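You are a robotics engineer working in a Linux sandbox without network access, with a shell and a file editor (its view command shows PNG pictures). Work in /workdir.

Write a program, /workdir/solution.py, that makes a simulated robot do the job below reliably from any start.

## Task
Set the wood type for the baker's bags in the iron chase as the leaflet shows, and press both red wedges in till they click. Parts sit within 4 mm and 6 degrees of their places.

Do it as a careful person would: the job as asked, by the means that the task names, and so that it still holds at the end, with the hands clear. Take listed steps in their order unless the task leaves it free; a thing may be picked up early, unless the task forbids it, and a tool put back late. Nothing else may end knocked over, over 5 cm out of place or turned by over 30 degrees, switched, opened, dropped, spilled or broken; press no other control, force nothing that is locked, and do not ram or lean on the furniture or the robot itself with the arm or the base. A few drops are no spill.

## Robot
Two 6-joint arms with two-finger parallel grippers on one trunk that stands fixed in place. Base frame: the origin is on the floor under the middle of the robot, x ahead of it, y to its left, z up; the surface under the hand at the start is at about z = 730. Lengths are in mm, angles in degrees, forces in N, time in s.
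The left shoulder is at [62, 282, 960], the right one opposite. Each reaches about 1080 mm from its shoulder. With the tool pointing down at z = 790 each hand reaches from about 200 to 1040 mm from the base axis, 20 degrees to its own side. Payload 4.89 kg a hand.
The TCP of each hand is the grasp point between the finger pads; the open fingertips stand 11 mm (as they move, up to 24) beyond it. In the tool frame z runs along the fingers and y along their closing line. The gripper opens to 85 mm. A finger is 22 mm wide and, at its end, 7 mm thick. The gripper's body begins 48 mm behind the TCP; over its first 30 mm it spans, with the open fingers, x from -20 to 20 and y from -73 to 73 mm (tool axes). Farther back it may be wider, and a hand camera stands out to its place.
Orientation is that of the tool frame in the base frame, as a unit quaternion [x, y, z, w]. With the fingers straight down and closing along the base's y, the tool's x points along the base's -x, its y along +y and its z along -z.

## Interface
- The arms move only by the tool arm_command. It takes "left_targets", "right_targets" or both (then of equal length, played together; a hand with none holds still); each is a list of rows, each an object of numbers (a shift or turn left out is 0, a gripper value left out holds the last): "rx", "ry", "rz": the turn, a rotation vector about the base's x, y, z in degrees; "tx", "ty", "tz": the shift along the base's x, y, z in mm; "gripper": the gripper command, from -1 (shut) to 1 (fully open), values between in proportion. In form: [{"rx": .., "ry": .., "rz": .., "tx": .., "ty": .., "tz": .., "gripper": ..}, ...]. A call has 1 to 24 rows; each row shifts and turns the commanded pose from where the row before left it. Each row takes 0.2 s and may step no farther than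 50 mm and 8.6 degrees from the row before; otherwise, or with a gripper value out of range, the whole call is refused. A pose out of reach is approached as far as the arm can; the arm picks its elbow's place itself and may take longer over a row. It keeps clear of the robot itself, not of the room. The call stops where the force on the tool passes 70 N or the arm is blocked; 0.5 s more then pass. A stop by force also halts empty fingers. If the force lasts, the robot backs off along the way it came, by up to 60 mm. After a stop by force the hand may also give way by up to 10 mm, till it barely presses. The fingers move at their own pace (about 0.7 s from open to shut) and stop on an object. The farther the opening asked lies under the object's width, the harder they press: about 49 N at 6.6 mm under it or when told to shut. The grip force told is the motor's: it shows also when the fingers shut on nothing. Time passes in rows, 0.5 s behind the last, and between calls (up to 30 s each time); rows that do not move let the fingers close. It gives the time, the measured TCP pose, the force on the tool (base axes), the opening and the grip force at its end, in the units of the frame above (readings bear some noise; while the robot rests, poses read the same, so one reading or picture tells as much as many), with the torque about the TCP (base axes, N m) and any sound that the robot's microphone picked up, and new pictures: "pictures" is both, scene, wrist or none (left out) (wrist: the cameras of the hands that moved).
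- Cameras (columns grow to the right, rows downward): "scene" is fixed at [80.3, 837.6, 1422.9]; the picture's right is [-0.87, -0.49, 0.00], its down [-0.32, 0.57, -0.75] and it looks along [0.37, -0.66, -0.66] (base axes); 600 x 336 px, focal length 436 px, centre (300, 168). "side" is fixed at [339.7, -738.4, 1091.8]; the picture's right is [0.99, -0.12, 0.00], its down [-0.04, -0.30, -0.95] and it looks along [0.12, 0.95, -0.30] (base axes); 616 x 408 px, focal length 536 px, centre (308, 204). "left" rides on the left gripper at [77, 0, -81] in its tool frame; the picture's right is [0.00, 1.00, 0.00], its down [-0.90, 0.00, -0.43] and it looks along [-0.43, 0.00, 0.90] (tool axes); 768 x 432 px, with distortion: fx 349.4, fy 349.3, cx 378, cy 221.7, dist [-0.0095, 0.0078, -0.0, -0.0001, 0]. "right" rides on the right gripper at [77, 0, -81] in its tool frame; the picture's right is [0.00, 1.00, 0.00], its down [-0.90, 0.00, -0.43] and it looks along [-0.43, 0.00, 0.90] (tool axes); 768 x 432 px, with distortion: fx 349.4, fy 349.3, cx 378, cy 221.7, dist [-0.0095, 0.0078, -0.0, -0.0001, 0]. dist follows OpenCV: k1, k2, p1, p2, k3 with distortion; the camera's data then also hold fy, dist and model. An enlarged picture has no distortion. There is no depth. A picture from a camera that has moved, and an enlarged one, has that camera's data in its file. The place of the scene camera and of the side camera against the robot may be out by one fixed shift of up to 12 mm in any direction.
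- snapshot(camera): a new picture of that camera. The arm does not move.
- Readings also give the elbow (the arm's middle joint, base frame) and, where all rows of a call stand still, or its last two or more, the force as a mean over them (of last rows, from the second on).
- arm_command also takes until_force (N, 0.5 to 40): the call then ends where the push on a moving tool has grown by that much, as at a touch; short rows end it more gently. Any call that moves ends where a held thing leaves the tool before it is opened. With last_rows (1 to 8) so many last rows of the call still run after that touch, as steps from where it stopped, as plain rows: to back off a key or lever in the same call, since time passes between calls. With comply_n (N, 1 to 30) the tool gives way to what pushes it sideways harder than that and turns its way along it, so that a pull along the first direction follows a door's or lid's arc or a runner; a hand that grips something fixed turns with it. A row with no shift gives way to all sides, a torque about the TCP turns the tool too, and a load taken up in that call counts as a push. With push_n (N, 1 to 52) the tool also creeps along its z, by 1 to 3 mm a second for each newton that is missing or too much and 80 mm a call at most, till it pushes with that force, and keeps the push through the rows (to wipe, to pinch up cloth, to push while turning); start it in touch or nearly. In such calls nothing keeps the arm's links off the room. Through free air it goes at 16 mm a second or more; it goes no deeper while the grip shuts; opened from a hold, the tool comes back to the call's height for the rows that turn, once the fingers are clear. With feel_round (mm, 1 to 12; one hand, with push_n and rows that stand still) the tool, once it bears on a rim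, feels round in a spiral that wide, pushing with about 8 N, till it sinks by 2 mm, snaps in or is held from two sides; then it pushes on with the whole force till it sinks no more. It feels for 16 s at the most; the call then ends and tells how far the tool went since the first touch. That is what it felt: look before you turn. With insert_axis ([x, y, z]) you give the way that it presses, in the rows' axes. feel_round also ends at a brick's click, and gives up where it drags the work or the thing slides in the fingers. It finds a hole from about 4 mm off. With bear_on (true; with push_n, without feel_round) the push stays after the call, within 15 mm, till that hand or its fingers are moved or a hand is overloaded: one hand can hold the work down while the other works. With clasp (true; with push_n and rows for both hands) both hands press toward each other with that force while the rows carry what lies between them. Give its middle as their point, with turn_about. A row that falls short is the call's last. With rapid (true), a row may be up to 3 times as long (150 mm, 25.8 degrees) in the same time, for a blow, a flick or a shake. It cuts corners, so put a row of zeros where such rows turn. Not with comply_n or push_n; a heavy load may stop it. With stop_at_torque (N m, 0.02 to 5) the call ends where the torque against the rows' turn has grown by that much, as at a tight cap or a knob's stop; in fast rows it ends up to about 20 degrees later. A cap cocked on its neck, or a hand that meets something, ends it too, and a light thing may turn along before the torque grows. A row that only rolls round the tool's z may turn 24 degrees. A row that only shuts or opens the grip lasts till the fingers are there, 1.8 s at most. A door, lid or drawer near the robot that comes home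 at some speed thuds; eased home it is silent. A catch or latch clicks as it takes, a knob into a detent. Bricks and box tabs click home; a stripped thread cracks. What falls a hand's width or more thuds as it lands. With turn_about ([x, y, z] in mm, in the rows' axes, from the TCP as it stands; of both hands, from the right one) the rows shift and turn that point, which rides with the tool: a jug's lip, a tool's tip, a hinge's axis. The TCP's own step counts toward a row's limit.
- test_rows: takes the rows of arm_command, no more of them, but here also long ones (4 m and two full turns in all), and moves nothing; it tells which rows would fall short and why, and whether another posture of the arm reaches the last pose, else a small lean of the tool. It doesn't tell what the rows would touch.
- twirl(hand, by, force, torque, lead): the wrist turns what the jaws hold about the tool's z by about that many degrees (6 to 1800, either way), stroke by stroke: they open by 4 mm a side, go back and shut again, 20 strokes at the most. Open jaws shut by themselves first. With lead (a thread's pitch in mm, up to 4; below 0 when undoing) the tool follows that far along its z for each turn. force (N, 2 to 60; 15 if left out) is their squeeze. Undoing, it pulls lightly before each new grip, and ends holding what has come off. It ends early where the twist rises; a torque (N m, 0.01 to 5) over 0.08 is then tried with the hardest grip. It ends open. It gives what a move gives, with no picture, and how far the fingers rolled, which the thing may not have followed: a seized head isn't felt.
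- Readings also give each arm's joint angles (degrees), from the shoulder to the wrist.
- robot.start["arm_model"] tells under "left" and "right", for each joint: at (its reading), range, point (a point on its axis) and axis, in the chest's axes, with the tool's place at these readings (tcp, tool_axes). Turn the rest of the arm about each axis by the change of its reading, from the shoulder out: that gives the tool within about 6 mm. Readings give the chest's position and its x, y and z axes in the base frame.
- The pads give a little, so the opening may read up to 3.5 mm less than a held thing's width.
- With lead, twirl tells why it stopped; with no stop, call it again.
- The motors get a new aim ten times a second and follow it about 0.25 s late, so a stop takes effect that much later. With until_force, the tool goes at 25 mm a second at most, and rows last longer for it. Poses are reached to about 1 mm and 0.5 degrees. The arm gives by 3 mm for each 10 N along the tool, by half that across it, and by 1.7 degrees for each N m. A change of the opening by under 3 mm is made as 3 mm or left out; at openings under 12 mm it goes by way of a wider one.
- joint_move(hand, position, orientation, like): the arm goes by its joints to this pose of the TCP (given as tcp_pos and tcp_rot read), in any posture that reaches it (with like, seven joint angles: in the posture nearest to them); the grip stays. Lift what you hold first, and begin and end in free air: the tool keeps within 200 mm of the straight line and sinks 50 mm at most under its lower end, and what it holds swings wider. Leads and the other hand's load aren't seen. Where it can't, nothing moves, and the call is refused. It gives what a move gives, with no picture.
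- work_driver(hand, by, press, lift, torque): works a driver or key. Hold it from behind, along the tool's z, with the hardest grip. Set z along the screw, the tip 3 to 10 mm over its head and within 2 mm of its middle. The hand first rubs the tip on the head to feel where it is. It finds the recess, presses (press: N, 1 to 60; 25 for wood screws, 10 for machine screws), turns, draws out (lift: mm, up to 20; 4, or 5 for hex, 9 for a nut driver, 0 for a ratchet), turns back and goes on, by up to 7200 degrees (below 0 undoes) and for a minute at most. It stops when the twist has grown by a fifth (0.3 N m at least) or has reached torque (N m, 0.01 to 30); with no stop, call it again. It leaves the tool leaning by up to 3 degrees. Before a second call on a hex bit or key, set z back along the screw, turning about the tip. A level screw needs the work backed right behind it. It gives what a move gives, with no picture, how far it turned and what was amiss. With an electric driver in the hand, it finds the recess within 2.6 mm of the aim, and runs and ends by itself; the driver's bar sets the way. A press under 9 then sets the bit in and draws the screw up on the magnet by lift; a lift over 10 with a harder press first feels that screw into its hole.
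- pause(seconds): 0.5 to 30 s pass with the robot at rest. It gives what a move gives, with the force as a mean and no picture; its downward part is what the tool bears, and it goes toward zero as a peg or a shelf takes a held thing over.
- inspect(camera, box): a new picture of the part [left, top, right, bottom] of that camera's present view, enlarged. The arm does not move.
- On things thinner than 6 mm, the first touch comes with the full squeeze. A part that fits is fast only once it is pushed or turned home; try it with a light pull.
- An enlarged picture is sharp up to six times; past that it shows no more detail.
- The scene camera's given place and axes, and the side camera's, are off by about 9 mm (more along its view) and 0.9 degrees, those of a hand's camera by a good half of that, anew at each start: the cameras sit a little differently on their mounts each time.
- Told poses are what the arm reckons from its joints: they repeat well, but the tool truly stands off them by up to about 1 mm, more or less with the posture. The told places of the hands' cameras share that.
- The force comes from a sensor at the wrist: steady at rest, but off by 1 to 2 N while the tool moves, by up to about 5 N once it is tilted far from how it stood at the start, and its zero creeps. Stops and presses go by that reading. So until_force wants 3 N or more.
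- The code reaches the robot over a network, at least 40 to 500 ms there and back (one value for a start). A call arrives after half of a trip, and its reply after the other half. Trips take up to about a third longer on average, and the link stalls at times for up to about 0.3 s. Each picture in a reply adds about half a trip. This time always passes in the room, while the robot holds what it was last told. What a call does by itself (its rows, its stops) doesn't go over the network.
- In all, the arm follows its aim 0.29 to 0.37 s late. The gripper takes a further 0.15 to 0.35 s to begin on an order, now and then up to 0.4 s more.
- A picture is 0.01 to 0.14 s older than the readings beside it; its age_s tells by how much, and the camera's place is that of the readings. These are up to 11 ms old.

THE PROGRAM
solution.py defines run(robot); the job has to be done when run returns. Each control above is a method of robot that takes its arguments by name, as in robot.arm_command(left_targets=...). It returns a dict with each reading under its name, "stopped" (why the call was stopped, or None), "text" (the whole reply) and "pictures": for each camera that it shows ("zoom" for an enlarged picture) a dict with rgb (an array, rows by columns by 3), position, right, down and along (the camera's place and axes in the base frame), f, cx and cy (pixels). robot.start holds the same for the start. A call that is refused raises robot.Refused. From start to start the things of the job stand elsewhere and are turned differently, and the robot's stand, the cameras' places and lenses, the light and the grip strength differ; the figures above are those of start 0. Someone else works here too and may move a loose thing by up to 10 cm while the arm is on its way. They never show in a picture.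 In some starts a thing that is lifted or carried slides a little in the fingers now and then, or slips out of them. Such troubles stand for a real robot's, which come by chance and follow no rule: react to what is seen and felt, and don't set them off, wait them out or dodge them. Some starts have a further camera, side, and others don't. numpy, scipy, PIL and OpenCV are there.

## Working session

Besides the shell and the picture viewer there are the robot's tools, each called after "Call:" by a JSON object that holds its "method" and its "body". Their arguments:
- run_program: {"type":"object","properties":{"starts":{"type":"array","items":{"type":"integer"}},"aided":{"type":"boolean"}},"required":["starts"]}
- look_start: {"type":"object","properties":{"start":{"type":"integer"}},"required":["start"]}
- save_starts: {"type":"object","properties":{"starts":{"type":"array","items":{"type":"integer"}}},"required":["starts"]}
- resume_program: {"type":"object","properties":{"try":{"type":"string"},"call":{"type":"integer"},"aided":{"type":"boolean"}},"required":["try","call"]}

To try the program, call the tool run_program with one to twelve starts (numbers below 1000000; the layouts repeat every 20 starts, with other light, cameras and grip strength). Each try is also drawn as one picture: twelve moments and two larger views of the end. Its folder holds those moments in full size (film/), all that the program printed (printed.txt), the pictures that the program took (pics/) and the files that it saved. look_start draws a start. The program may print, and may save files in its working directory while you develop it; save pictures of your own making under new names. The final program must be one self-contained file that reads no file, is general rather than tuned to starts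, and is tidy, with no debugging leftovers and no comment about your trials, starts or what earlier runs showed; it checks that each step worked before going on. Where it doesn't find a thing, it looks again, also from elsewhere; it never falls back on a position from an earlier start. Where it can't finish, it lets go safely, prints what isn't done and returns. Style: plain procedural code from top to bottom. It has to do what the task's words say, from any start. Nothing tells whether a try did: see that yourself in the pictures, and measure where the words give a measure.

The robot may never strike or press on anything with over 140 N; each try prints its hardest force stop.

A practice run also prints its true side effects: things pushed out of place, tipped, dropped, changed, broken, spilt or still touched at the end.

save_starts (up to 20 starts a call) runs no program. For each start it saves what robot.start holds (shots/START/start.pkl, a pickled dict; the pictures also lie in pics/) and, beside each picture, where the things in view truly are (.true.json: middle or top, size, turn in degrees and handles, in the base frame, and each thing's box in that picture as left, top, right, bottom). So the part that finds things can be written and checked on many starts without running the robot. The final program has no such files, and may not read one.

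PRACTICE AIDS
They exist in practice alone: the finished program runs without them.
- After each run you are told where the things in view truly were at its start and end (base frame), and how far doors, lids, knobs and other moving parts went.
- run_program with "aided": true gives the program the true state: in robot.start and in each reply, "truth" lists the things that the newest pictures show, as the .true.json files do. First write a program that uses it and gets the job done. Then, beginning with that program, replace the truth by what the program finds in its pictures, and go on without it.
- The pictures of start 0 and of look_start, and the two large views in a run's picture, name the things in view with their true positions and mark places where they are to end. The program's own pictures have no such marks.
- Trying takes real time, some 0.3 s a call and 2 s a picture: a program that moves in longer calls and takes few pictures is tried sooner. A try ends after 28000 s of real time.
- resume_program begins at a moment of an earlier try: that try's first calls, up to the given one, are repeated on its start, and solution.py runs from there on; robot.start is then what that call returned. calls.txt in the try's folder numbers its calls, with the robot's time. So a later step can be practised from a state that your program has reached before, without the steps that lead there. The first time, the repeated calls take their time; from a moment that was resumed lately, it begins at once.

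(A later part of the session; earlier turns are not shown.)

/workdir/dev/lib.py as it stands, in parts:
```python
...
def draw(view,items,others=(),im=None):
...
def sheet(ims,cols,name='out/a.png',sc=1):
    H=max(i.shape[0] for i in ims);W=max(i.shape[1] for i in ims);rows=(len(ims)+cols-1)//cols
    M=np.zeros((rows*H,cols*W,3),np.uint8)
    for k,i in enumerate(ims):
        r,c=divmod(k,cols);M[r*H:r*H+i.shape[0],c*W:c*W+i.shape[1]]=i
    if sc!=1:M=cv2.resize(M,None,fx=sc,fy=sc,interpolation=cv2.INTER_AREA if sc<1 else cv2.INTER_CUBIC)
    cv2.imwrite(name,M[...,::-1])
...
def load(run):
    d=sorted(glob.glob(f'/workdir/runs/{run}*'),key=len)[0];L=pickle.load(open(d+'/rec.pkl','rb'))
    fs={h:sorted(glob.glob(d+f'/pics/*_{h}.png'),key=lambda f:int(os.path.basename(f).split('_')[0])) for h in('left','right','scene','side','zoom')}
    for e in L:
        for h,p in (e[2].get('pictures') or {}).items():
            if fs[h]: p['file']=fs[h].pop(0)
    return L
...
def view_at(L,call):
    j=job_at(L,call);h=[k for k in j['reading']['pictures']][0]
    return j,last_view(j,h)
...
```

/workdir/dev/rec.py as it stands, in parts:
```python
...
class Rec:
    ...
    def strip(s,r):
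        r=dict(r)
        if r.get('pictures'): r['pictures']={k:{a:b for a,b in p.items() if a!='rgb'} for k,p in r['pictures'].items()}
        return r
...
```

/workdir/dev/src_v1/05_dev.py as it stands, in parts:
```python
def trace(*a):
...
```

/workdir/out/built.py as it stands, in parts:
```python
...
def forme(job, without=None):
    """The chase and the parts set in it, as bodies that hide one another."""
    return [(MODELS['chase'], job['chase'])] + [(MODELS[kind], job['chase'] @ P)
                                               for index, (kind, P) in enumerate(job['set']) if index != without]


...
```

```bash
cd /workdir; cat > out/t1.py <<'EOF'
import sys; sys.path.insert(0,'dev')
from lib import *
for run in ('014_start10','014_start14','014_start18','014_start13'):
    L=load(run)
    lines=open(f'runs/{run}/trace.txt').read().split('\n')
    bl=[l for l in lines if 'blocked' in l]
    print(run,len(L),len(bl),bl[:3])
    c=int(bl[0].split(']')[0].strip('['))
    for k in range(c-3,c+2):
        n,kw,r,j=L[k]
        h='left' if 'left_targets' in kw else 'right'
        rows=kw[h+'_targets']
        print(k,h,len(rows),np.round([sum(x.get(a,0) for x in rows) for a in('tx','ty','tz','rx','ry','rz')],1),{a:b for a,b in kw.items() if 'targets' not in a},'->',r[h+'_tcp_pos'],r[h+'_joint angles'],r['stopped'])
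    print(L[c][2]['text'][:700])
EOF
python out/t1.py
```

```text
014_start10 307 31 ['[124] MISHAP the way to the letter H is blocked', '[130] MISHAP the way to the letter H is blocked', '[136] MISHAP the way to the letter H is blocked']
121 right 6 [  14.6   72.5 -158.6    1.6    9.9  -18.9] {'pictures': 'wrist'} -> [404.4, -397.7, 831.7] [-19.2, 0.9, 0.0, 138.5, 129.4, 89.9, -0.1] None
122 right 3 [ 0.   0.  48.5 -0.   0.  -0. ] {} -> [404.6, -397.7, 880.5] [-19.2, -5.8, 0.0, 134.8, 119.0, 89.9, -0.1] None
123 right 4 [-14.6 -72.4 109.9  -1.7  -9.8  19. ] {} -> [390.2, -469.9, 990.5] [-32.3, -23.4, 0.0, 130.9, 107.6, 89.9, -32.2] None
124 left 20 [   5.2 -864.5 -164.2    0.1   -0.  -120.1] {} -> [394.4, -354.9, 833.5] [57.4, 57.2, 0.0, 49.7, 107.2, 89.7, -57.0] None
125 left 3 [ 0.   0.  46.6  0.  -0.   0. ] {} -> [394.8, -354.5, 880.1] [57.4, 55.2, 0.0, 46.7, 102.0, 89.7, -57.0] None
t: 325.1
left_tcp_pos: [394.4, -354.9, 833.5]
left_tcp_rot: [0.841, 0.542, -0.003, 0.002]
left_ft_force: [-0.5, -0.5, 0.0]
left_ft_torque: [0.06, -0.06, -0.01]
left_opening: 54.4
left_grip_force: 0.1
left_joint angles: [57.4, 57.2, 0.0, 49.7, 107.2, 89.7, -57.0]
left_elbow: [246.9, 115.1, 1190.1]
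left hand out of reach, approached as far as the arm can: row 20 (row 20: the arm would meet the other arm; short by 40.0 mm and 5.0 degrees)
right_tcp_pos: [390.2, -469.9, 990.5]
right_tcp_rot: [0.002, 1.0, 0.0, 0.001]
right_ft_force: [-0.1, 0.5, -0.4]
right_ft_torque: [-0.04, 0.0, 0.0]
right_opening: 85.1
right_grip_force: 0.1
right_joint angles: [-32.3, -23.3, 0.0, 130.9, 107.6, 90.0, -32.1]
righ
014_start14 300 31 ['[117] MISHAP the way to the letter S is blocked', '[123] MISHAP the way to the letter S is blocked', '[129] MISHAP the way to the letter S is blocked']
114 right 13 [ -86.7 -377.8  -14.1    7.5    5.4   80.5] {'pictures': 'wrist'} -> [420.8, -373.6, 830.7] [-14.3, 3.5, 0.0, 136.0, 129.8, 90.0, 0.0] None
115 right 3 [ 0.   0.  48.6 -0.  -0.  -0. ] {} -> [421.0, -373.5, 879.9] [-14.2, -3.0, 0.0, 132.5, 119.9, 90.0, 0.1] None
116 right 4 [-30.8 -96.1 110.   -1.2  -9.7  14.2] {} -> [389.4, -469.5, 989.4] [-32.4, -23.3, 0.0, 130.9, 107.4, 89.8, -32.4] None
117 left 20 [  20.7 -841.6 -164.1    0.1    0.1   61.5] {} -> [409.0, -355.8, 829.7] [56.6, 58.8, 0.0, 47.3, 106.0, 89.8, 117.2] None
118 left 3 [ 0.   0.  50.4 -0.   0.  -0. ] {} -> [409.5, -353.5, 873.1] [56.9, 57.7, 0.0, 42.5, 98.8, 91.1, 117.9] None
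t: 320.1
left_tcp_pos: [409.0, -355.8, 829.7]
left_tcp_rot: [-0.505, 0.863, 0.001, -0.002]
left_ft_force: [-0.2, 0.1, -0.4]
left_ft_torque: [0.0, -0.05, 0.0]
left_opening: 54.3
left_grip_force: 0.0
left_joint angles: [56.6, 58.8, 0.0, 47.3, 106.0, 89.8, 117.2]
left_elbow: [254.0, 113.0, 1180.0]
left hand out of reach, approached as far as the arm can: row 20 (row 20: the arm would meet the other arm; short by 16.0 mm and 1.0 degrees)
right_tcp_pos: [389.4, -469.8, 989.7]
right_tcp_rot: [0.001, 1.0, 0.002, -0.002]
right_ft_force: [0.5, 0.5, -0.4]
right_ft_torque: [-0.06, 0.07, 0.0]
right_opening: 85.2
right_grip_force: 0.0
right_joint angles: [-32.3, -23.2, 0.0, 130.8, 107.3, 90.0, -32.3]
rig
014_start18 546 31 ['[340] MISHAP the way to the wedge is blocked', '[346] MISHAP the way to the wedge is blocked', '[353] MISHAP the way to the wedge is blocked']
337 left 3 [ 0.   0.  47.7 -0.  -0.  -0. ] {} -> [419.6, 359.2, 880.2] [-11.7, -2.7, 0.0, 132.0, 119.3, 90.4, 0.2] None
338 left 4 [-29.9 110.3 109.9   0.9 -10.  -11.9] {} -> [389.5, 469.2, 990.2] [-32.2, -23.4, 0.0, 130.9, 107.5, 90.0, -32.1] None
339 right 19 [  17.7  827.8 -164.6   -0.     0.1   44.8] {} -> [406.4, 355.8, 825.7] [56.9, 58.7, 0.0, 48.0, 106.8, 90.2, 12.1] None
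340 right 12 [  0.3   0.5 -47.2   0.    0.    0. ] {'until_force': 6, 'pictures': 'wrist'} -> [406.7, 355.6, 820.7] [56.9, 58.9, 0.0, 48.4, 107.6, 90.1, 12.1] None
341 right 3 [ 0.  0. 60.  0. -0.  0.] {} -> [406.7, 355.7, 881.0] [56.9, 56.2, 0.0, 44.7, 101.1, 90.1, 12.1] None
t: 969.6
left_tcp_pos: [390.0, 469.4, 990.1]
left_tcp_rot: [-0.001, 1.0, 0.001, -0.001]
left_ft_force: [-0.1, 0.8, -0.3]
left_ft_torque: [-0.1, -0.02, 0.01]
left_opening: 85.0
left_grip_force: 0.1
left_joint angles: [-32.1, -23.3, 0.0, 130.8, 107.5, 90.1, -32.0]
left_elbow: [-78.1, 325.1, 1350.0]
right_tcp_pos: [406.7, 355.6, 820.7]
right_tcp_rot: [-0.381, 0.924, 0.0, 0.002]
right_ft_force: [0.5, -0.2, 0.5]
right_ft_torque: [0.03, 0.08, 0.01]
right_opening: 41.7
right_grip_force: 0.0
right_joint angles: [56.9, 58.9, 0.0, 48.4, 107.6, 90.1, 12.1]
right_elbow: [252.8, -111.1, 1178.9]
right hand out of reach, approached as far as the arm can: row 2 (row 2: the arm would meet the other arm; shor
014_start13 604 10 ['[213] MISHAP the way is blocked', '[216] MISHAP the way is blocked', '[219] MISHAP the way is blocked']
210 right 8 [  0.1   0.2 -26.3  -0.    0.    0. ] {'until_force': 6, 'pictures': 'wrist'} -> [567.0, 25.9, 800.1] [29.8, 38.0, 0.0, 92.3, 130.4, 89.9, -60.2] None
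211 right 2 [ 0.   0.  26.3 -0.   0.  -0. ] {} -> [566.9, 25.6, 825.9] [29.9, 35.9, 0.0, 91.2, 126.9, 90.1, -60.1] None
212 right 17 [-123.8 -202.9    0.1    7.2  -12.5 -120. ] {} -> [442.6, -176.6, 825.6] [22.9, 13.8, 0.0, 134.8, 159.2, 103.9, 51.6] None
213 right 13 [  0.2  -0.  -50.   -0.   -0.    0. ] {'until_force': 6, 'pictures': 'wrist'} -> [442.7, -176.6, 778.1] [22.8, 22.0, 0.0, 136.1, 168.7, 103.9, 51.5] stopped in row 13 (right hand): the force on the tool changed by as much as was asked; the commanded pose now lies on the row's line, as far along as the tool got
214 right 3 [ 0.  0. 48. -0. -0.  0.] {} -> [442.6, -176.7, 826.5] [22.8, 13.7, 0.0, 134.8, 159.1, 103.9, 51.5] None
t: 580.9
left_tcp_pos: [389.4, 470.6, 990.7]
left_tcp_rot: [-0.002, 1.0, -0.001, 0.001]
left_ft_force: [-0.4, 0.2, 0.1]
left_mean force: [-0.31, 0.11, 0.17]
left_ft_torque: [-0.06, -0.04, 0.01]
left_opening: 84.8
left_grip_force: 0.1
left_joint angles: [-32.6, -23.5, 0.0, 130.9, 107.4, 89.9, -32.3]
left_elbow: [-78.8, 323.0, 1350.1]
right_tcp_pos: [442.7, -176.6, 778.1]
right_tcp_rot: [0.256, 0.955, -0.04, 0.146]
right_ft_force: [-0.6, 0.8, 0.4]
right_mean force: [-0.41, 0.16, 3.68]
right_ft_torque: [-0.1, -0.06, 0.0]
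right_opening: 14.8
right_grip_force: 40.8
right_joint angles: [22.8, 22.0, 0.0, 136.1, 168.7, 103.9, 51.5]
right_elbow: [204.3, -352.2, 1354.1]
right joints allow a turn about
```

```bash
cd /workdir; awk -F'[][]' '($2>=190 && $2<=300)' runs/014_start13/trace.txt | cut -c1-230
```

```text
[190] gripped 14.80 15.00 41.00 [-0.41  0.48  0.04 -0.32 -0.02  0.29]
[193] in hand 0.60 [  3.24   0.46  -5.64   0.02 -18.88   0.14]
[193] MISHAP the part has slid in the fingers
[196] in hand 0.70 [-0.05  0.24 -1.82 -0.    0.02  0.08]
[198] down [ 2.38 -0.12 -8.37 -0.07 -0.66 -0.06]
[202] examine strip [(0.98, 1), (0.98, 1), (0.14, 1), (0.14, 1), (0.94, 1), (0.94, 1), (0.0, 1), (0.0, 1), (0.03, 1), (0.03, 1), (0.0, 1), (0.0, 1)] [ 449.94 -182.79  729.61   -0.      0.    178.07]
[204] take strip right 0.95 [-0.25  0.95  0.01  0.    0.   -0.28]
[207] gripped 14.80 15.00 41.40 [-0.73  0.73  0.32 -0.   -0.11 -0.26]
[210] in hand 0.57 [-11.29  -0.19  -7.66  -0.02  17.35   0.19]
[210] MISHAP the part has slid in the fingers
[213] MISHAP the way is blocked
[216] MISHAP the way is blocked
[219] MISHAP the way is blocked
[222] MISHAP the way is blocked
[225] MISHAP the way is blocked
[228] MISHAP the way is blocked
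[231] MISHAP the way is blocked
[234] MISHAP the way is blocked
[237] MISHAP the way is blocked
[240] MISHAP the way is blocked
[243] in hand 0.59 [ 1.2  -0.25 -2.45  0.01 -0.06  0.17]
[245] down [ -3.99   0.98 -10.1    0.05  -0.     0.15]
[245] MISHAP something lies where the part was to go
[248] in hand 0.66 [-10.61  -0.11   3.5   -0.    19.15  -0.03]
[250] down [ -9.97  -0.5  -14.08  -0.06   0.19   0.11]
[255] examine strip [(0.98, 1), (0.98, 1), (0.19, 1), (0.19, 1), (0.16, 1), (0.16, 1), (0.0, 1), (0.0, 1), (0.03, 1), (0.03, 1), (0.0, 1), (0.0, 1)] [ 501.37 -276.5   729.61   -0.      0.    177.76]
[257] take strip right 0.98 [-1.41  0.89  0.01  0.    0.   -0.13]
[260] gripped 14.80 15.00 40.40 [-0.18 -0.58  0.62  0.23 -0.12 -0.19]
[263] in hand 0.58 [  1.99   0.38  -5.67   0.01 -19.3    0.13]
[263] MISHAP the part has slid in the fingers
[266] in hand 0.73 [-0.33  0.49 -4.38 -0.02  5.14  0.22]
[268] down [  5.9    0.16 -24.53   0.05  -0.03  -0.11]
[268] MISHAP something lies where the part was to go
[271] in hand 0.88 [ 0.17  0.27 -0.26 -0.01 -0.02  0.16]
[273] down [  6.04   0.4  -22.95   0.    -0.05   0.28]
[277] examine strip [(0.94, 1), (0.94, 1), (0.87, 1), (0.87, 1), (0.11, 1), (0.11, 1), (0.0, 1), (0.0, 1), (0.03, 1), (0.04, 1), (0.04, 1), (0.02, 1)] [ 448.2  -373.83  729.61   -0.      0.    178.16]
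[281] take strip left 0.97 [ 0.93  1.18  0.03  0.   -0.    3.53]
[284] gripped 14.80 15.00 40.70 [ 0.46  0.12 -0.26  0.23  0.12 -0.14]
[288] in hand 0.77 [-0.33 -0.33  0.26 -0.   -0.24 -0.32]
[288] chase 0.92 [ 0.54 -0.11  0.01 -0.    0.    0.02]
[288] set F?(0.5 -0.5 -0.3) R?(0.4 -0.9 -0.0) E(0.1 -0.1 -0.2) S(-0.0 -2.3 -1.4) H(-0.6 -0.8 -1.8)
[290] lower [ 0.   -8.09] 0.30 -> [ 0.79 -7.44 -0.6  -0.23  0.06 -0.12] None
[297] slide (0, 1, 0) True [ 1.58 -4.94 31.2 ] [0.3, 0.3, 0.2]
```

```bash
cd /workdir; for s in 8 9 12 13 15 16 17 19 21; do echo "== $s"; grep -E "MISHAP|LOST|real|END" runs/014_start$s/trace.txt | cut -c1-150; done
```

```text
== 8
[39] MISHAP the chase does not seem to be where it was
[158] MISHAP the part has slid in the fingers
[163] MISHAP something lies where the part was to go
[181] MISHAP the part has slid in the fingers
[186] MISHAP something lies where the part was to go
[231] MISHAP the chase does not seem to be where it was
[250] LOST B [516.1  73.8 826.3] in chase [  5.5  160.18  83.9 ] after 1.20 30.40 stopped in row 3 (left hand): the held thing left the tool; the comm
[251] MISHAP the letter B slipped out of the fingers
[420] MISHAP the strip does not seem to sit in its place
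[580] END []
real 1222 cpu 196
== 9
[76] MISHAP the letter F does not seem to sit in its place
[121] MISHAP the letter F does not seem to sit in its place
[166] MISHAP the letter F does not seem to sit in its place
[211] MISHAP the letter F does not seem to sit in its place
[256] MISHAP the letter F does not seem to sit in its place
[319] MISHAP the letter R does not seem to sit in its place
[487] MISHAP the chase does not seem to be where it was
[549] MISHAP the part has slid in the fingers
[554] MISHAP something lies where the part was to go
[571] MISHAP the part has slid in the fingers
[576] MISHAP something lies where the part was to go
[718] MISHAP the chase does not seem to be where it was
[764] END []
real 1443 cpu 165
== 12
[258] MISHAP the part has slid in the fingers
[275] MISHAP the part has slid in the fingers
[427] END []
real 906 cpu 84
== 13
[131] MISHAP the letter H does not seem to sit in its place
[193] MISHAP the part has slid in the fingers
[210] MISHAP the part has slid in the fingers
[213] MISHAP the way is blocked
[216] MISHAP the way is blocked
[219] MISHAP the way is blocked
[222] MISHAP the way is blocked
[225] MISHAP the way is blocked
[228] MISHAP the way is blocked
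[231] MISHAP the way is blocked
[234] MISHAP the way is blocked
[237] MISHAP the way is blocked
[240] MISHAP the way is blocked
[245] MISHAP something lies where the part was to go
[263] MISHAP the part has slid in the fingers
[268] MISHAP something lies where the part was to go
[303] MISHAP the strip does not seem to sit in its place
[446] MISHAP the part has slid in the fingers
[451] MISHAP something lies where the part was to go
[514] MISHAP the chase does not seem to be where it was
[603] END []
real 1319 cpu 179
== 15
[53] MISHAP the letter R is no longer where it was
[267] LOST D [721.5 117.4 825.7] in chase [ -50.23 -126.37   83.9 ] after 2.70 30.40 stopped in row 5 (left hand): the held thing left the tool; the c
[268] MISHAP the letter D slipped out of the fingers
[442] END []
real 896 cpu 113
== 16
[74] MISHAP the letter E is no longer where it was
[402] END []
real 789 cpu 80
== 17
[85] MISHAP the letter E is no longer where it was
[408] END []
real 774 cpu 81
== 19
[385] END []
real 798 cpu 74
== 21
[107] MISHAP the letter H is no longer where it was
[236] LOST D [602.4 194.4 826.3] in chase [-139.49  -85.1    84.3 ] after 3.70 30.40 stopped in row 5 (left hand): the held thing left the tool; the c
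[237] MISHAP the letter D slipped out of the fingers
[423] END []
real 958 cpu 100
```

```bash
cd /workdir; cat dev/src/10_model.py dev/src/20_see.py
```

```text
"""Sets FRESH BREAD in the iron chase as the leaflet shows, and locks it with the two wedges.

Lengths are in mm and angles in degrees; poses are 4 x 4 matrices.  The chase's frame has x along
the lines of type, y away from the notches and z = 0 on its floor.  A part's frame has its origin
under the middle of the part and the chase's axes when it is set.
"""
import contextlib
import itertools

import cv2
import numpy as np
from numpy.linalg import inv, norm
from scipy.ndimage import gaussian_filter1d
from scipy.optimize import least_squares
from scipy.spatial import ConvexHull
from scipy.spatial.transform import Rotation

# ---------------------------------------------------------------- the things

WIDTHS = dict(F=25, R=28, E=25.5, S=27.5, H=30.5, B=26.5, A=28.5, D=28, N=30, P=26)
BLOCK_DEPTH, BLOCK_BODY, BLOCK_HEIGHT = 42, 20, 23
LINE_LENGTH, STRIP_SIDE = 136.5, 15
WEDGE_LENGTH, WEDGE_THICK, WEDGE_HEIGHT = 30, 13.5, 21.6
PLATE, WALL = 12, 13
OUTER_X, OUTER_Y = 82.1, 75.7
INNER_X, HEAD_Y, FOOT_Y = 69.6, 63.0, -54.3
NOTCH_X, NOTCH_HALF, NOTCH_Y = 35, 15.7, -66.2

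# Usual colours of the top and of the side of each material.
COLOURS = dict(table=[(125, 150, 112), (125, 150, 112)], wood=[(205, 165, 105), (125, 100, 55)],
               ink=[(72, 70, 68), (48, 40, 28)], strip=[(150, 90, 68), (85, 52, 34)],
               wedge=[(170, 55, 48), (88, 30, 24)], iron=[(75, 76, 78), (34, 34, 34)],
               plate=[(190, 190, 188), (150, 155, 148)], finger=[(40, 42, 40), (40, 42, 40)])
MATERIALS = list(COLOURS)


def name(kind):
    return f'letter {kind}' if kind in WIDTHS else kind


def pose(position=(0, 0, 0), axes='z', angles=0):
    T = np.eye(4)
    T[:3, :3] = Rotation.from_euler(axes, angles, degrees=True).as_matrix()
    T[:3, 3] = position
    return T


def offset(x):
    """The pose for a shift x[:3] and a rotation vector x[3:]."""
    T = pose(x[:3])
    T[:3, :3] = Rotation.from_rotvec(x[3:], degrees=True).as_matrix()
    return T


def difference(T):
    return np.r_[T[:3, 3], Rotation.from_matrix(T[:3, :3]).as_rotvec(degrees=True)]


def apply(T, points):
    return np.asarray(points, float) @ T[:3, :3].T + T[:3, 3]


def heading(direction):
    return np.degrees(np.arctan2(direction[1], direction[0]))


def wrap(angle, period=360):
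    return (angle + period / 2) % period - period / 2


def unit(vectors):
    return vectors / np.maximum(norm(vectors, axis=-1, keepdims=True), 1e-9)


def box(xs, ys, zs):
    return np.array(list(itertools.product(xs, ys, zs)), float)


def make_model(solids, spacing=2.0, only_at_z=None):
    """A model from convex solids (material, corners): their planes, and points along their edges."""
    planes, points, tangents = [], [], []
    for _, corners in solids:
        hull = ConvexHull(corners)
        faces = np.unique(hull.equations.round(5) + 0.0, axis=0)
        planes.append(faces)
        on = abs(corners @ faces[:, :3].T + faces[:, 3]) < 5e-3
        for i, j in itertools.combinations(hull.vertices, 2):
            a, b = corners[i], corners[j]
            length = norm(b - a)
            if (on[i] & on[j]).sum() < 2 or length < 3.5 or not (only_at_z is None or a[2] == b[2] == only_at_z):
                continue
            count = max(1, int(length / spacing))
            points += [a + (b - a) * (k + 1) / (count + 1) for k in range(count)]
            tangents += [(b - a) / length] * count
    most = max(map(len, planes))
    corners = np.vstack([corners for _, corners in solids])
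    low, high = corners.min(0), corners.max(0)
    return dict(planes=np.array([np.vstack([p] + [p[:1]] * (most - len(p))) for p in planes]),
                materials=np.array([MATERIALS.index(material) for material, _ in solids]),
                solids=[corners for _, corners in solids], points=np.array(points), tangents=np.array(tangents),
                middle=(low + high) / 2, size=high - low, corners=box(*zip(low, high)), slack=0.6)


def glyph(letter):
    """The mirrored letter as convex outlines, one for each stroke."""
    a, h, c, pen = WIDTHS[letter] / 2 - 4.85, 15.4, 4.5, 2.6
    stem, post = [(a, h), (a, -h)], [(-a, h), (-a, -h)]

    def bowl(top, bottom, x):
        return [(a, top), (x + c, top), (x, top - c), (x, bottom + c), (x + c, bottom), (a, bottom)]

    lines = dict(
        F=[stem, [(a, h), (-a, h)], [(a, 0), (-4.6, 0)]],
        E=[stem, [(a, h), (-a, h)], [(a, 0), (-4.6, 0)], [(a, -h), (-a, -h)]],
        R=[stem, bowl(h, -1, -a), [(-0.3, -1), (-a, -h)]],
        P=[stem, bowl(h, -2, -a)],
        B=[stem, bowl(h, 0.5, -7.6), bowl(0.5, -h, -a)],
        D=[stem, bowl(h, -h, -a)],
        H=[stem, post, [(a, 0), (-a, 0)]],
        N=[stem, post, [(a, h), (-a, -h)]],
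        A=[[(a, -h), (a, h - c), (a - c, h), (c - a, h), (-a, h - c), (-a, -h)], [(a, -3.05), (-a, -3.05)]],
        S=[[(-a, h), (a - c, h), (a, h - c), (a, c), (a - c, 0), (c - a, 0), (-a, -c), (-a, c - h), (c - a, -h),
            (a, -h)]])[letter]
    square = pen * np.array([(1, 1), (1, -1), (-1, 1), (-1, -1)])
    octagon = np.vstack([square * (1, np.sqrt(2) - 1), square * (np.sqrt(2) - 1, 1)])
    strokes = []
    for line in lines:
        for i, (p, q) in enumerate(zip(line, line[1:])):
            straight = p[0] == q[0] or p[1] == q[1]
            first = square if straight and i == 0 else octagon
            last = square if straight and i == len(line) - 2 else octagon
            outline = np.vstack([first + p, last + q])
            strokes.append(outline[ConvexHull(outline).vertices])
    return strokes


def block_model(letter):
    x, y = WIDTHS[letter] / 2, BLOCK_DEPTH / 2
    relief = [np.array([(*p, z) for p in stroke for z in (BLOCK_BODY, BLOCK_HEIGHT)]) for stroke in glyph(letter)]
    body = np.vstack([box((-x, x), (-y, y), (1, BLOCK_BODY)), box((1 - x, x - 1), (1 - y, y - 1), [0])])
    return make_model([('wood', body)] + [('ink', stroke) for stroke in relief])


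def chase_model():
    z = (0, WALL)
    walls = [box((-OUTER_X, OUTER_X), (HEAD_Y, OUTER_Y), z), box((-OUTER_X, OUTER_X), (-OUTER_Y, NOTCH_Y), z),
             box((NOTCH_HALF - NOTCH_X, NOTCH_X - NOTCH_HALF), (-OUTER_Y, FOOT_Y), z)]
    for side in (-1, 1):
        walls += [box((side * INNER_X, side * OUTER_X), (-OUTER_Y, OUTER_Y), z),
                  box((side * (NOTCH_X + NOTCH_HALF), side * OUTER_X), (-OUTER_Y, FOOT_Y), z)]
    plate = box((-89.3, 89.3), (-83, 83), (-PLATE, 0))
    return make_model([('plate', plate)] + [('iron', wall) for wall in walls], 3.0, WALL)


def strip_model():
    """The strip's edges are bevelled, so they show less sharply; this outline runs through the bevels."""
    x, y = LINE_LENGTH / 2, STRIP_SIDE / 2
    top, foot = box((0.45 - x, x - 0.45), (0.4 - y, y - 0.4), [STRIP_SIDE - 0.2]), box((-x, x), (-y, y), [0.5])
    return dict(make_model([('strip', np.vstack([top, foot]))], 1.5), slack=1.0)


def wedge_model():
    x, y = WEDGE_LENGTH / 2, WEDGE_THICK / 2
    body, nose = box((-x, x), (-y, y), (8, WEDGE_HEIGHT)), box((1 - x, x - 1), (-4.1, 4.1), [0])
    return make_model([('wedge', np.vstack([body, nose]))], 1.0)


def fingertip(opening):
    """How far the fingertips stand beyond the TCP."""
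    return float(np.interp(opening, [0, 15, 22, 30, 42, 50, 60, 85], [23.8, 24.1, 24, 23.5, 22.1, 21, 18.8, 10.8]))


def fingers_model(opening):
    """Generous outlines of both fingers in the tool's frame, for what they hide."""
    tip, y = fingertip(opening), opening / 2
    solids = []
    for side in (-1, 1):
        solids.append(np.vstack([box((-12, 12), (side * (y - 0.5), side * (y + 9)), [tip + 1]),
                                 box((-16, 16), (side * (y - 0.5), side * (y + 24)), [tip - 40])]))
        solids.append(box((-21, 21), (side * min(y, max(y / 2, 7)), side * (y + 45)), (tip - 90, tip - 36)))
    return make_model([('finger', corners) for corners in solids], 50)


MODELS = {letter: block_model(letter) for letter in WIDTHS}
MODELS.update(strip=strip_model(), wedge=wedge_model(), chase=chase_model())


def middle_of(kind, T):
    return apply(T, MODELS[kind]['middle'])


def extent(kind, direction):
    """The part's size along a direction of its own frame."""
    return float(np.ptp(MODELS[kind]['corners'] @ direction))


def resting_poses(kind):
    """The part on each of the faces that it can rest on, its middle over the origin, the right way up first."""
    turns = ((0, 0), (90, 0), (0, 90), (180, 0), (-90, 0), (0, -90))[:dict(strip=1, wedge=4).get(kind, 6)]
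    return [pose((*-middle_of(kind, T)[:2], -apply(T, MODELS[kind]['corners'])[:, 2].min())) @ T
            for T in (pose(axes='xy', angles=turn) for turn in turns)]


def twins(kind, T):
    """The poses in which the part looks just as it does at T."""
    middle = MODELS[kind]['middle']
    yaws = (0, 180) if kind in ('S', 'H', 'N', 'strip', 'wedge') else (0,)
    rolls = (0, 90, 180, 270) if kind == 'strip' else (0,)
    return [T @ pose(middle, 'xz', turn) @ pose(-middle) for turn in itertools.product(rolls, yaws)]


def moved_to(kind, T, xy, turn):
    """The pose T shifted so that the part's middle is at xy, and turned about the upright."""
    return pose((*xy, 0), 'z', turn) @ pose((*-middle_of(kind, T)[:2], 0)) @ T


def nearest_rest(kind, T):
    """The pose T tipped onto the face that is most nearly down."""
    up = max(np.vstack([T[:3, :3].T, -T[:3, :3].T]), key=lambda axis: axis[2])
    tip = unit(np.cross(up, (0, 0, 1))) * np.degrees(np.arccos(min(up[2], 1)))
    return offset(np.r_[middle_of(kind, T), tip]) @ pose(-middle_of(kind, T)) @ T


# ---------------------------------------------------------------- pictures

def shades(rgb):
    """Log brightness, redness and yellowness, which tell the materials apart in any light."""
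    r, g, b = np.moveaxis(np.log(np.asarray(rgb, np.float32) + 12), -1, 0)
    return np.stack([(r + g + b) / 9, r - g, g - b], -1)


def hues(shade):
    """The index in HUES of each shade."""
    red, yellow = shade[..., 1], shade[..., 2]
    green, warm = (red < -0.06) & (yellow - red > 0.2), (red > 0.07) & (red + yellow > 0.3)
    return np.select([green, ~warm, yellow > red, red - yellow < 0.35], [0, 1, 2, 3], 4)


HUES = ('table', 'grey', 'block', 'strip', 'wedge')
SHADES = shades([COLOURS[material] for material in MATERIALS])


def white_balance(picture):
    """Channel gains that give the table its usual colour."""
    rgb = picture['rgb'][::4, ::4].reshape(-1, 3).astype(np.float32)
    green = rgb[:, 1] - (rgb[:, 0] + rgb[:, 2]) / 2
    gains = np.divide(COLOURS['table'][0], np.median(rgb[green >= np.percentile(green, 60)], axis=0) + 1)
    return gains / gains[1]


def make_view(picture, mount, gains, tool, opening):
    """A picture with its camera's pose (`mount` leads from the TCP, in the camera's told axes, to the lens)."""
    told = tool.copy()
    told[:3, :3] = Rotation.from_matrix(np.column_stack([picture[k] for k in ('right', 'down', 'along')])).as_matrix()
    rgb = (picture['rgb'] * gains).astype(np.float32)
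    return dict(rgb=rgb, shades=shades(cv2.GaussianBlur(rgb, (0, 0), 0.7)), told=told, pose=told @ mount,
                focal=np.array([picture['f'], picture.get('fy', picture['f'])]),
                centre=np.array([picture['cx'], picture['cy']]) - 0.5,
                dist=np.array(picture.get('dist', np.zeros(5)), float),
                tool=tool, fingers=(fingers_model(opening), tool))


def to_pixels(view, points):
    """Pixels of points given in the camera's frame."""
    x, y = np.moveaxis(points[..., :2] / np.maximum(points[..., 2:], 1e-3), -1, 0)
    k1, k2, p1, p2, k3 = view['dist']
    r = np.minimum(x * x + y * y, 4)
    gain = 1 + r * (k1 + r * (k2 + r * k3))
    bent = np.stack([x * gain + 2 * p1 * x * y + p2 * (r + 2 * x * x),
                     y * gain + 2 * p2 * x * y + p1 * (r + 2 * y * y)], -1)
    return bent * view['focal'] + view['centre']


def project(view, points):
    return to_pixels(view, apply(inv(view['pose']), points))


def inside(view, uv, margin=3):
    height, width = view['rgb'].shape[:2]
    return ((uv >= margin) & (uv <= (width - 1 - margin, height - 1 - margin))).all(-1)


def sample(image, uv):
    return cv2.remap(image, uv.astype(np.float32), None, cv2.INTER_LINEAR, borderMode=cv2.BORDER_REPLICATE)


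def cast(bodies, eye, rays):
    """For each ray: how far it gets, which body it meets (-1 for none), its material and the face's normal."""
    depth, body = np.full(len(rays), np.inf), np.full(len(rays), -1)
    material, facing = np.zeros(len(rays), int), np.tile([0.0, 0, 1], (len(rays), 1))
    for index, (model, T) in enumerate(bodies):
        towards = apply(T, model['middle']) - eye
        near = np.flatnonzero(towards @ towards - (rays @ towards) ** 2 <= model['size'] @ model['size'] / 4)
        normals = model['planes'][..., :3]
        slope = np.tensordot(rays[near] @ T[:3, :3], normals, (1, 2)) + 1e-12
        t = -(normals @ apply(inv(T), eye) + model['planes'][..., 3]) / slope
        entering = np.where(slope < 0, t, -np.inf)
        first = entering.max(2)
        first[(first > np.where(slope > 0, t, np.inf).min(2)) | (first < 0)] = np.inf
        solid, hits = first.argmin(1), np.flatnonzero(first.min(1) < depth[near])
        solid, met = solid[hits], near[hits]
        depth[met], body[met], material[met] = first[hits, solid], index, model['materials'][solid]
        facing[met] = normals[solid, entering[hits, solid].argmax(1)] @ T[:3, :3].T
    return depth, body, material, facing


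def surface(bodies, xy, floor):
    """The height of the uppermost of the bodies, or of the floor, at each of the points."""
    points = np.insert(np.reshape(xy, (-1, 2)).astype(float), 2, floor, axis=1)
    eye = points.mean(0) + (0, 0, 1e5)
    rays = unit(points - eye)
    return np.maximum(eye[2] + cast(bodies, eye, rays)[0] * rays[:, 2], floor).reshape(np.shape(xy)[:-1])


def visible_edges(view, model, T, others=()):
    """The model's edge points that should show, their normals in the picture and the contrast across them.

    An edge is unsure, and may show with any contrast, at a crease, between warm colours or on the shiny plate.
    """
    eye = view['pose'][:3, 3]
    points = apply(T, model['points'])
    keep = inside(view, project(view, points), 5)
    points, tangents = points[keep], model['tangents'][keep] @ T[:3, :3].T
    distance = norm(points - eye, axis=1)
    across = unit(np.cross(tangents, points - eye))
    rays = unit(np.concatenate([points + across * step - eye for step in (-1.0, -0.1, 0.1, 1.0)]))
    depth, body, material, facing = (np.array(np.split(met, 4))
                                     for met in cast([(model, T), view['fingers'], *others], eye, rays))
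    expected = SHADES[material, np.int32(facing[..., 2] < 0.75)]
    contrast = expected[3] - expected[0]
    crease = (body == 0).all(0) & (material == material[0]).all(0)
    unsure = crease | (expected[..., 1] > 0.1).all(0) | ((material == MATERIALS.index('plate')) & (body > 1)).any(0)
    distinct = np.where(crease, norm(facing[2] - facing[1], axis=1) > 0.2, norm(contrast, axis=1) > 0.12)
    good = (((body[1:3] == 0) & (abs(depth[1:3] - distance) < 0.8)).any(0) & (depth[1:3] > distance - 0.8).all(0)
            & (body != 1).all(0) & distinct & (material[0] == material[1]) & (material[2] == material[3])
            & (~crease | (norm(expected[2] - expected[1] - contrast, axis=1) < 0.05)))
    points, tangents, across = points[good], tangents[good], across[good]
    uv = project(view, points)
    normals = unit(project(view, points + 0.1 * tangents) - uv)[:, ::-1] * (1, -1)
    reach = ((project(view, points + 0.1 * across) - uv) * normals).sum(1) * 10
    return dict(points=model['points'][keep][good], normals=normals * np.sign(reach)[:, None], unsure=unsure[good],
                contrast=contrast[good], scale=float(np.median(abs(reach))) if good.any() else 1.0)


def edge_scores(view, edges, poses, width):
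    """For each pose, how much of the expected contrast the picture has within `width` of the edges."""
    chosen = np.flatnonzero(edges['contrast'].any(1))
    if len(chosen) < 8:
        return np.zeros(len(poses))
    points, normals, contrast = (edges[key][chosen[::1 + len(chosen) // 200]] for key in ('points', 'normals', 'contrast'))
    relative = inv(view['pose']) @ np.asarray(poses)
    uv = to_pixels(view, points @ relative[:, :3, :3].transpose(0, 2, 1) + relative[:, None, :3, 3])
    step = normals * max(1.5, width * edges['scale'])
    change = sample(view['shades'], uv + step) - sample(view['shades'], uv - step)
    return np.clip((change * contrast).sum(2) / (contrast ** 2).sum(1), -0.3, 0.8).mean(1) / 0.8


def match_edges(view, edges, T, reach):
    """Where each edge point is seen, within `reach` of where the pose puts it, and whether it is."""
    uv = project(view, apply(T, edges['points']))
    half = int(2 * max(1.5, reach * edges['scale'])) + 8
    steps = np.arange(-half, half + 1) / 2
    middles, along = uv[:, None] + edges['normals'][:, None] * steps[:, None], edges['normals'][:, None, ::-1] * (1, -1)
    colours = sum(sample(view['rgb'], middles + along * aside) for aside in (-1, 0, 1)) / 3
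    strength = norm(gaussian_filter1d(colours, 1.8, axis=1, order=1), axis=2)
    smooth = shades(gaussian_filter1d(colours, 1.5, axis=1))
    contrast = edges['contrast'][:, None]
    share = ((smooth[:, 12:] - smooth[:, :-12]) * contrast).sum(2) / ((contrast ** 2).sum(2) + 1e-9)
    sharpness = norm(smooth[:, 8:-4] - smooth[:, 4:-8], axis=2) / 0.16
    share = np.where(edges['unsure'][:, None], np.maximum(share, np.minimum(sharpness, 0.5)), share)
    before, here, after, steps = strength[:, 5:-7], strength[:, 6:-6], strength[:, 7:-5], steps[6:-6]
    merit = np.clip(share, 0, 1) * np.sqrt(here) * ((here >= before) & (here > after) & (share > 0.22))
    rows, best = np.arange(len(uv)), (merit / (1 + (steps / steps[-1]) ** 2)).argmax(1)
    before, here, after = before[rows, best], here[rows, best], after[rows, best]
    shift = steps[best] + (after - before) / np.maximum(4 * (2 * here - before - after), 1e-6)
    found = merit[rows, best] > 0
    return uv + edges['normals'] * np.where(found, shift, 0)[:, None], found


def edge_errors(view, camera, T, edges, seen):
    uv = to_pixels(view, apply(inv(camera) @ T, edges['points']))
    return ((uv - seen) * edges['normals']).sum(1) / edges['scale']


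def sighting(view, edges, T, reach):
    """The view, those of the edge points that it shows, and where."""
    seen, found = match_edges(view, edges, T, reach)
    return view, {key: value if key == 'scale' else value[found] for key, value in edges.items()}, seen[found]


def fit(views, model, move, spreads, others=(), reaches=(3, 1.6)):
    """Fits the pose move(x) to the edges in the pictures; x is expected within `spreads` of zero.

    Gives the pose and the share of the edge points that are seen where it puts them.
    """
    x, spreads, quality = np.zeros(len(spreads)), np.array(spreads, float), 0
    for reach in (*reaches, 1.4 * model['slack']):
        expected = [(view, visible_edges(view, model, move(x), others)) for view in views]
        matches = [sighting(view, edges, move(x), reach) for view, edges in expected if len(edges['points']) >= 8]
        if sum(len(seen) for _, _, seen in matches) < 12:
            return move(x), 0.0

        def errors(y):
            return np.concatenate([edge_errors(view, view['pose'], move(y), *rest) for view, *rest in matches])

        slopes = np.column_stack([errors(x + 0.01 * e) - errors(x) for e in np.eye(len(x))]) / 0.01
        for soft in (reach / 2, reach / 3, reach / 4, reach / 4):
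            left = errors(x)
            weighted = slopes.T / (1 + (left / soft) ** 2)
            x = x - np.linalg.solve(weighted @ slopes + np.diag(spreads ** -2), weighted @ left + x / spreads ** 2)
        slack = np.concatenate([np.full(len(seen), max(model['slack'], 1.1 / e['scale'])) for _, e, seen in matches])
        counts = np.concatenate([1 - 0.6 * edges['unsure'] for _, edges, _ in matches])
        quality = counts @ np.exp(-(errors(x) / slack) ** 4) / sum((1 - 0.6 * e['unsure']).sum() for _, e in expected)
    return move(x), float(quality)


def refit(views, model, move, spreads, others=()):
    """Fits a pose that is likely right already; a fit that reaches for farther edges has to be clearly better."""
    near, far = (fit(views, model, move, spreads, others, reaches) for reaches in ((1.2,), (3, 1.6)))
    return far if far[1] > near[1] + 0.02 else near


def about_middle(model, T, axes):
    """move(x) for shifts along, and turns about, the given axes through the model's middle."""
    pivot = axes.copy()
    pivot[:3, 3] = apply(T, model['middle'])
    rest = inv(pivot) @ T
    return lambda x: pivot @ offset(x) @ rest


def search(views, model, T, axes, grid, others=(), width=1.5):
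    """The best pose of a grid of shifts and turns round T (six lists of values), and its score."""
    pivot = axes.copy()
    pivot[:3, 3] = apply(T, model['middle'])
    x = np.array(list(itertools.product(*grid)), float)
    steps = np.tile(np.eye(4), (len(x), 1, 1))
    steps[:, :3, :3], steps[:, :3, 3] = Rotation.from_rotvec(x[:, 3:], degrees=True).as_matrix(), x[:, :3]
    poses = pivot @ steps @ inv(pivot) @ T
    scores = np.mean([edge_scores(view, visible_edges(view, model, T, others), poses, width) for view in views], axis=0)
    return poses[scores.argmax()], scores.max()


def span(half, step):
    return np.arange(-half, half + step / 2, step)


def fit_lying(views, kind, T, others=(), shift=0, turn=0):
    """Fits a thing that lies level, first searching `shift` and `turn` round the pose given."""
    model = MODELS[kind]
    if shift:
        grid = [span(shift, 2), span(shift, 2), [0], [0], [0], span(turn, min(6, 200 / model['size'].max()))]
        T, _ = search(views, model, T, np.eye(4), grid, others)
    return refit(views, model, about_middle(model, T, np.eye(4)), [10, 10, 0.12, 0.03, 0.03, 10], others)
```

```bash
cd /workdir; grep -H -B1 "slid in" runs/01[24]_start*/trace.txt | grep "in hand" | cut -c1-150; echo; for s in 8 9 12 13 15 16 17 19 21; do grep -A3 "take strip" runs/014_start$s/trace.txt | grep "in hand" | sed "s/^/$s /" | cut -c1-120; done
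```

```text
runs/014_start12/trace.txt-[258] in hand 0.80 [ 2.28 -0.05 -6.87  0.01  3.91 -0.34]
runs/014_start12/trace.txt-[275] in hand 0.78 [ 2.57 -0.01 -7.05  0.01  4.23 -0.27]
runs/014_start13/trace.txt-[193] in hand 0.60 [  3.24   0.46  -5.64   0.02 -18.88   0.14]
runs/014_start13/trace.txt-[210] in hand 0.57 [-11.29  -0.19  -7.66  -0.02  17.35   0.19]
runs/014_start13/trace.txt-[263] in hand 0.58 [  1.99   0.38  -5.67   0.01 -19.3    0.13]
runs/014_start13/trace.txt-[446] in hand 0.78 [ 0.96 -0.35 -3.98 -0.01 -9.36 -0.22]
runs/014_start8/trace.txt-[158] in hand 0.66 [  1.57  -0.15  -5.15  -0.01 -17.32  -0.04]
runs/014_start8/trace.txt-[181] in hand 0.70 [  2.09  -0.22  -3.27  -0.01 -13.82  -0.16]
runs/014_start9/trace.txt-[549] in hand 0.76 [  2.03   0.13  -0.87   0.01 -20.32   0.09]
runs/014_start9/trace.txt-[571] in hand 0.74 [  1.78   0.03   0.16   0.01 -20.72   0.11]

8 [158] in hand 0.66 [  1.57  -0.15  -5.15  -0.01 -17.32  -0.04]
8 [181] in hand 0.70 [  2.09  -0.22  -3.27  -0.01 -13.82  -0.16]
8 [205] in hand 0.98 [ 0.35  0.03 -1.47  0.    0.02  0.09]
8 [405] in hand 0.95 [ 1.   -0.02 -1.62 -0.   -0.08  0.03]
9 [403] in hand 0.91 [-0.75  0.16 -1.58  0.    0.08  0.38]
9 [549] in hand 0.76 [  2.03   0.13  -0.87   0.01 -20.32   0.09]
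9 [571] in hand 0.74 [  1.78   0.03   0.16   0.01 -20.72   0.11]
9 [595] in hand 0.89 [-0.22  0.11 -0.12 -0.    0.03  0.3 ]
12 [135] in hand 0.95 [ 1.05 -0.21 -1.65 -0.    0.19 -0.32]
12 [258] in hand 0.80 [ 2.28 -0.05 -6.87  0.01  3.91 -0.34]
12 [275] in hand 0.78 [ 2.57 -0.01 -7.05  0.01  4.23 -0.27]
12 [294] in hand 0.97 [ 1.55 -0.21 -1.79 -0.    0.26 -0.33]
13 [193] in hand 0.60 [  3.24   0.46  -5.64   0.02 -18.88   0.14]
13 [210] in hand 0.57 [-11.29  -0.19  -7.66  -0.02  17.35   0.19]
13 [263] in hand 0.58 [  1.99   0.38  -5.67   0.01 -19.3    0.13]
13 [288] in hand 0.77 [-0.33 -0.33  0.26 -0.   -0.24 -0.32]
13 [446] in hand 0.78 [ 0.96 -0.35 -3.98 -0.01 -9.36 -0.22]
13 [472] in hand 0.71 [-0.05 -0.05  1.32  0.   -0.12 -0.28]
15 [161] in hand 1.00 [ 0.28 -0.11 -3.4  -0.    0.24 -0.12]
15 [300] in hand 1.00 [ 1.43 -0.03 -1.67 -0.    0.6   0.16]
15 [317] in hand 0.96 [ 0.43 -0.18 -1.69  0.    0.67 -0.11]
16 [146] in hand 0.93 [-0.28 -0.16 -1.45 -0.    0.1  -0.36]
16 [274] in hand 0.99 [ 0.38 -0.18 -1.24 -0.    0.39 -0.19]
17 [156] in hand 0.99 [ 1.25  0.13 -0.69  0.   -0.15  0.02]
17 [283] in hand 0.89 [ 0.05 -0.05 -0.06 -0.   -0.05 -0.31]
19 [144] in hand 0.72 [-0.16  0.24 -0.25  0.    0.19  0.4 ]
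19 [271] in hand 0.96 [ 0.98 -0.25 -0.9  -0.   -0.29 -0.13]
21 [136] in hand 0.99 [ 0.29  0.04 -1.32  0.    0.12  0.1 ]
21 [284] in hand 0.96 [ 2.26 -0.3  -1.76 -0.    0.05 -0.45]
21 [299] in hand 0.93 [ 1.   -0.15 -0.89 -0.   -0.19 -0.26]
```

```bash
cd /workdir; cat > out/t2.py <<'EOF'
import sys; sys.path.insert(0,'dev')
from lib import *
ims=[]
for run,c in (('014_start8',158),('014_start9',549),('014_start12',258),('014_start13',193),('014_start13',446),('014_start19',144)):
    L=load(run)
    j,v=view_at(L,c)
    held=j['held'];T=v['tool']@inv(held['grip'])
    im=np.uint8(np.clip(v['rgb']*1.3,0,255))
    im=draw(v,[('strip',T)],forme(j),im)
    ims.append(im[:,190:570])
sheet(ims,3,sc=1.4)
EOF
python out/t2.py
```

```text
(no output)
```

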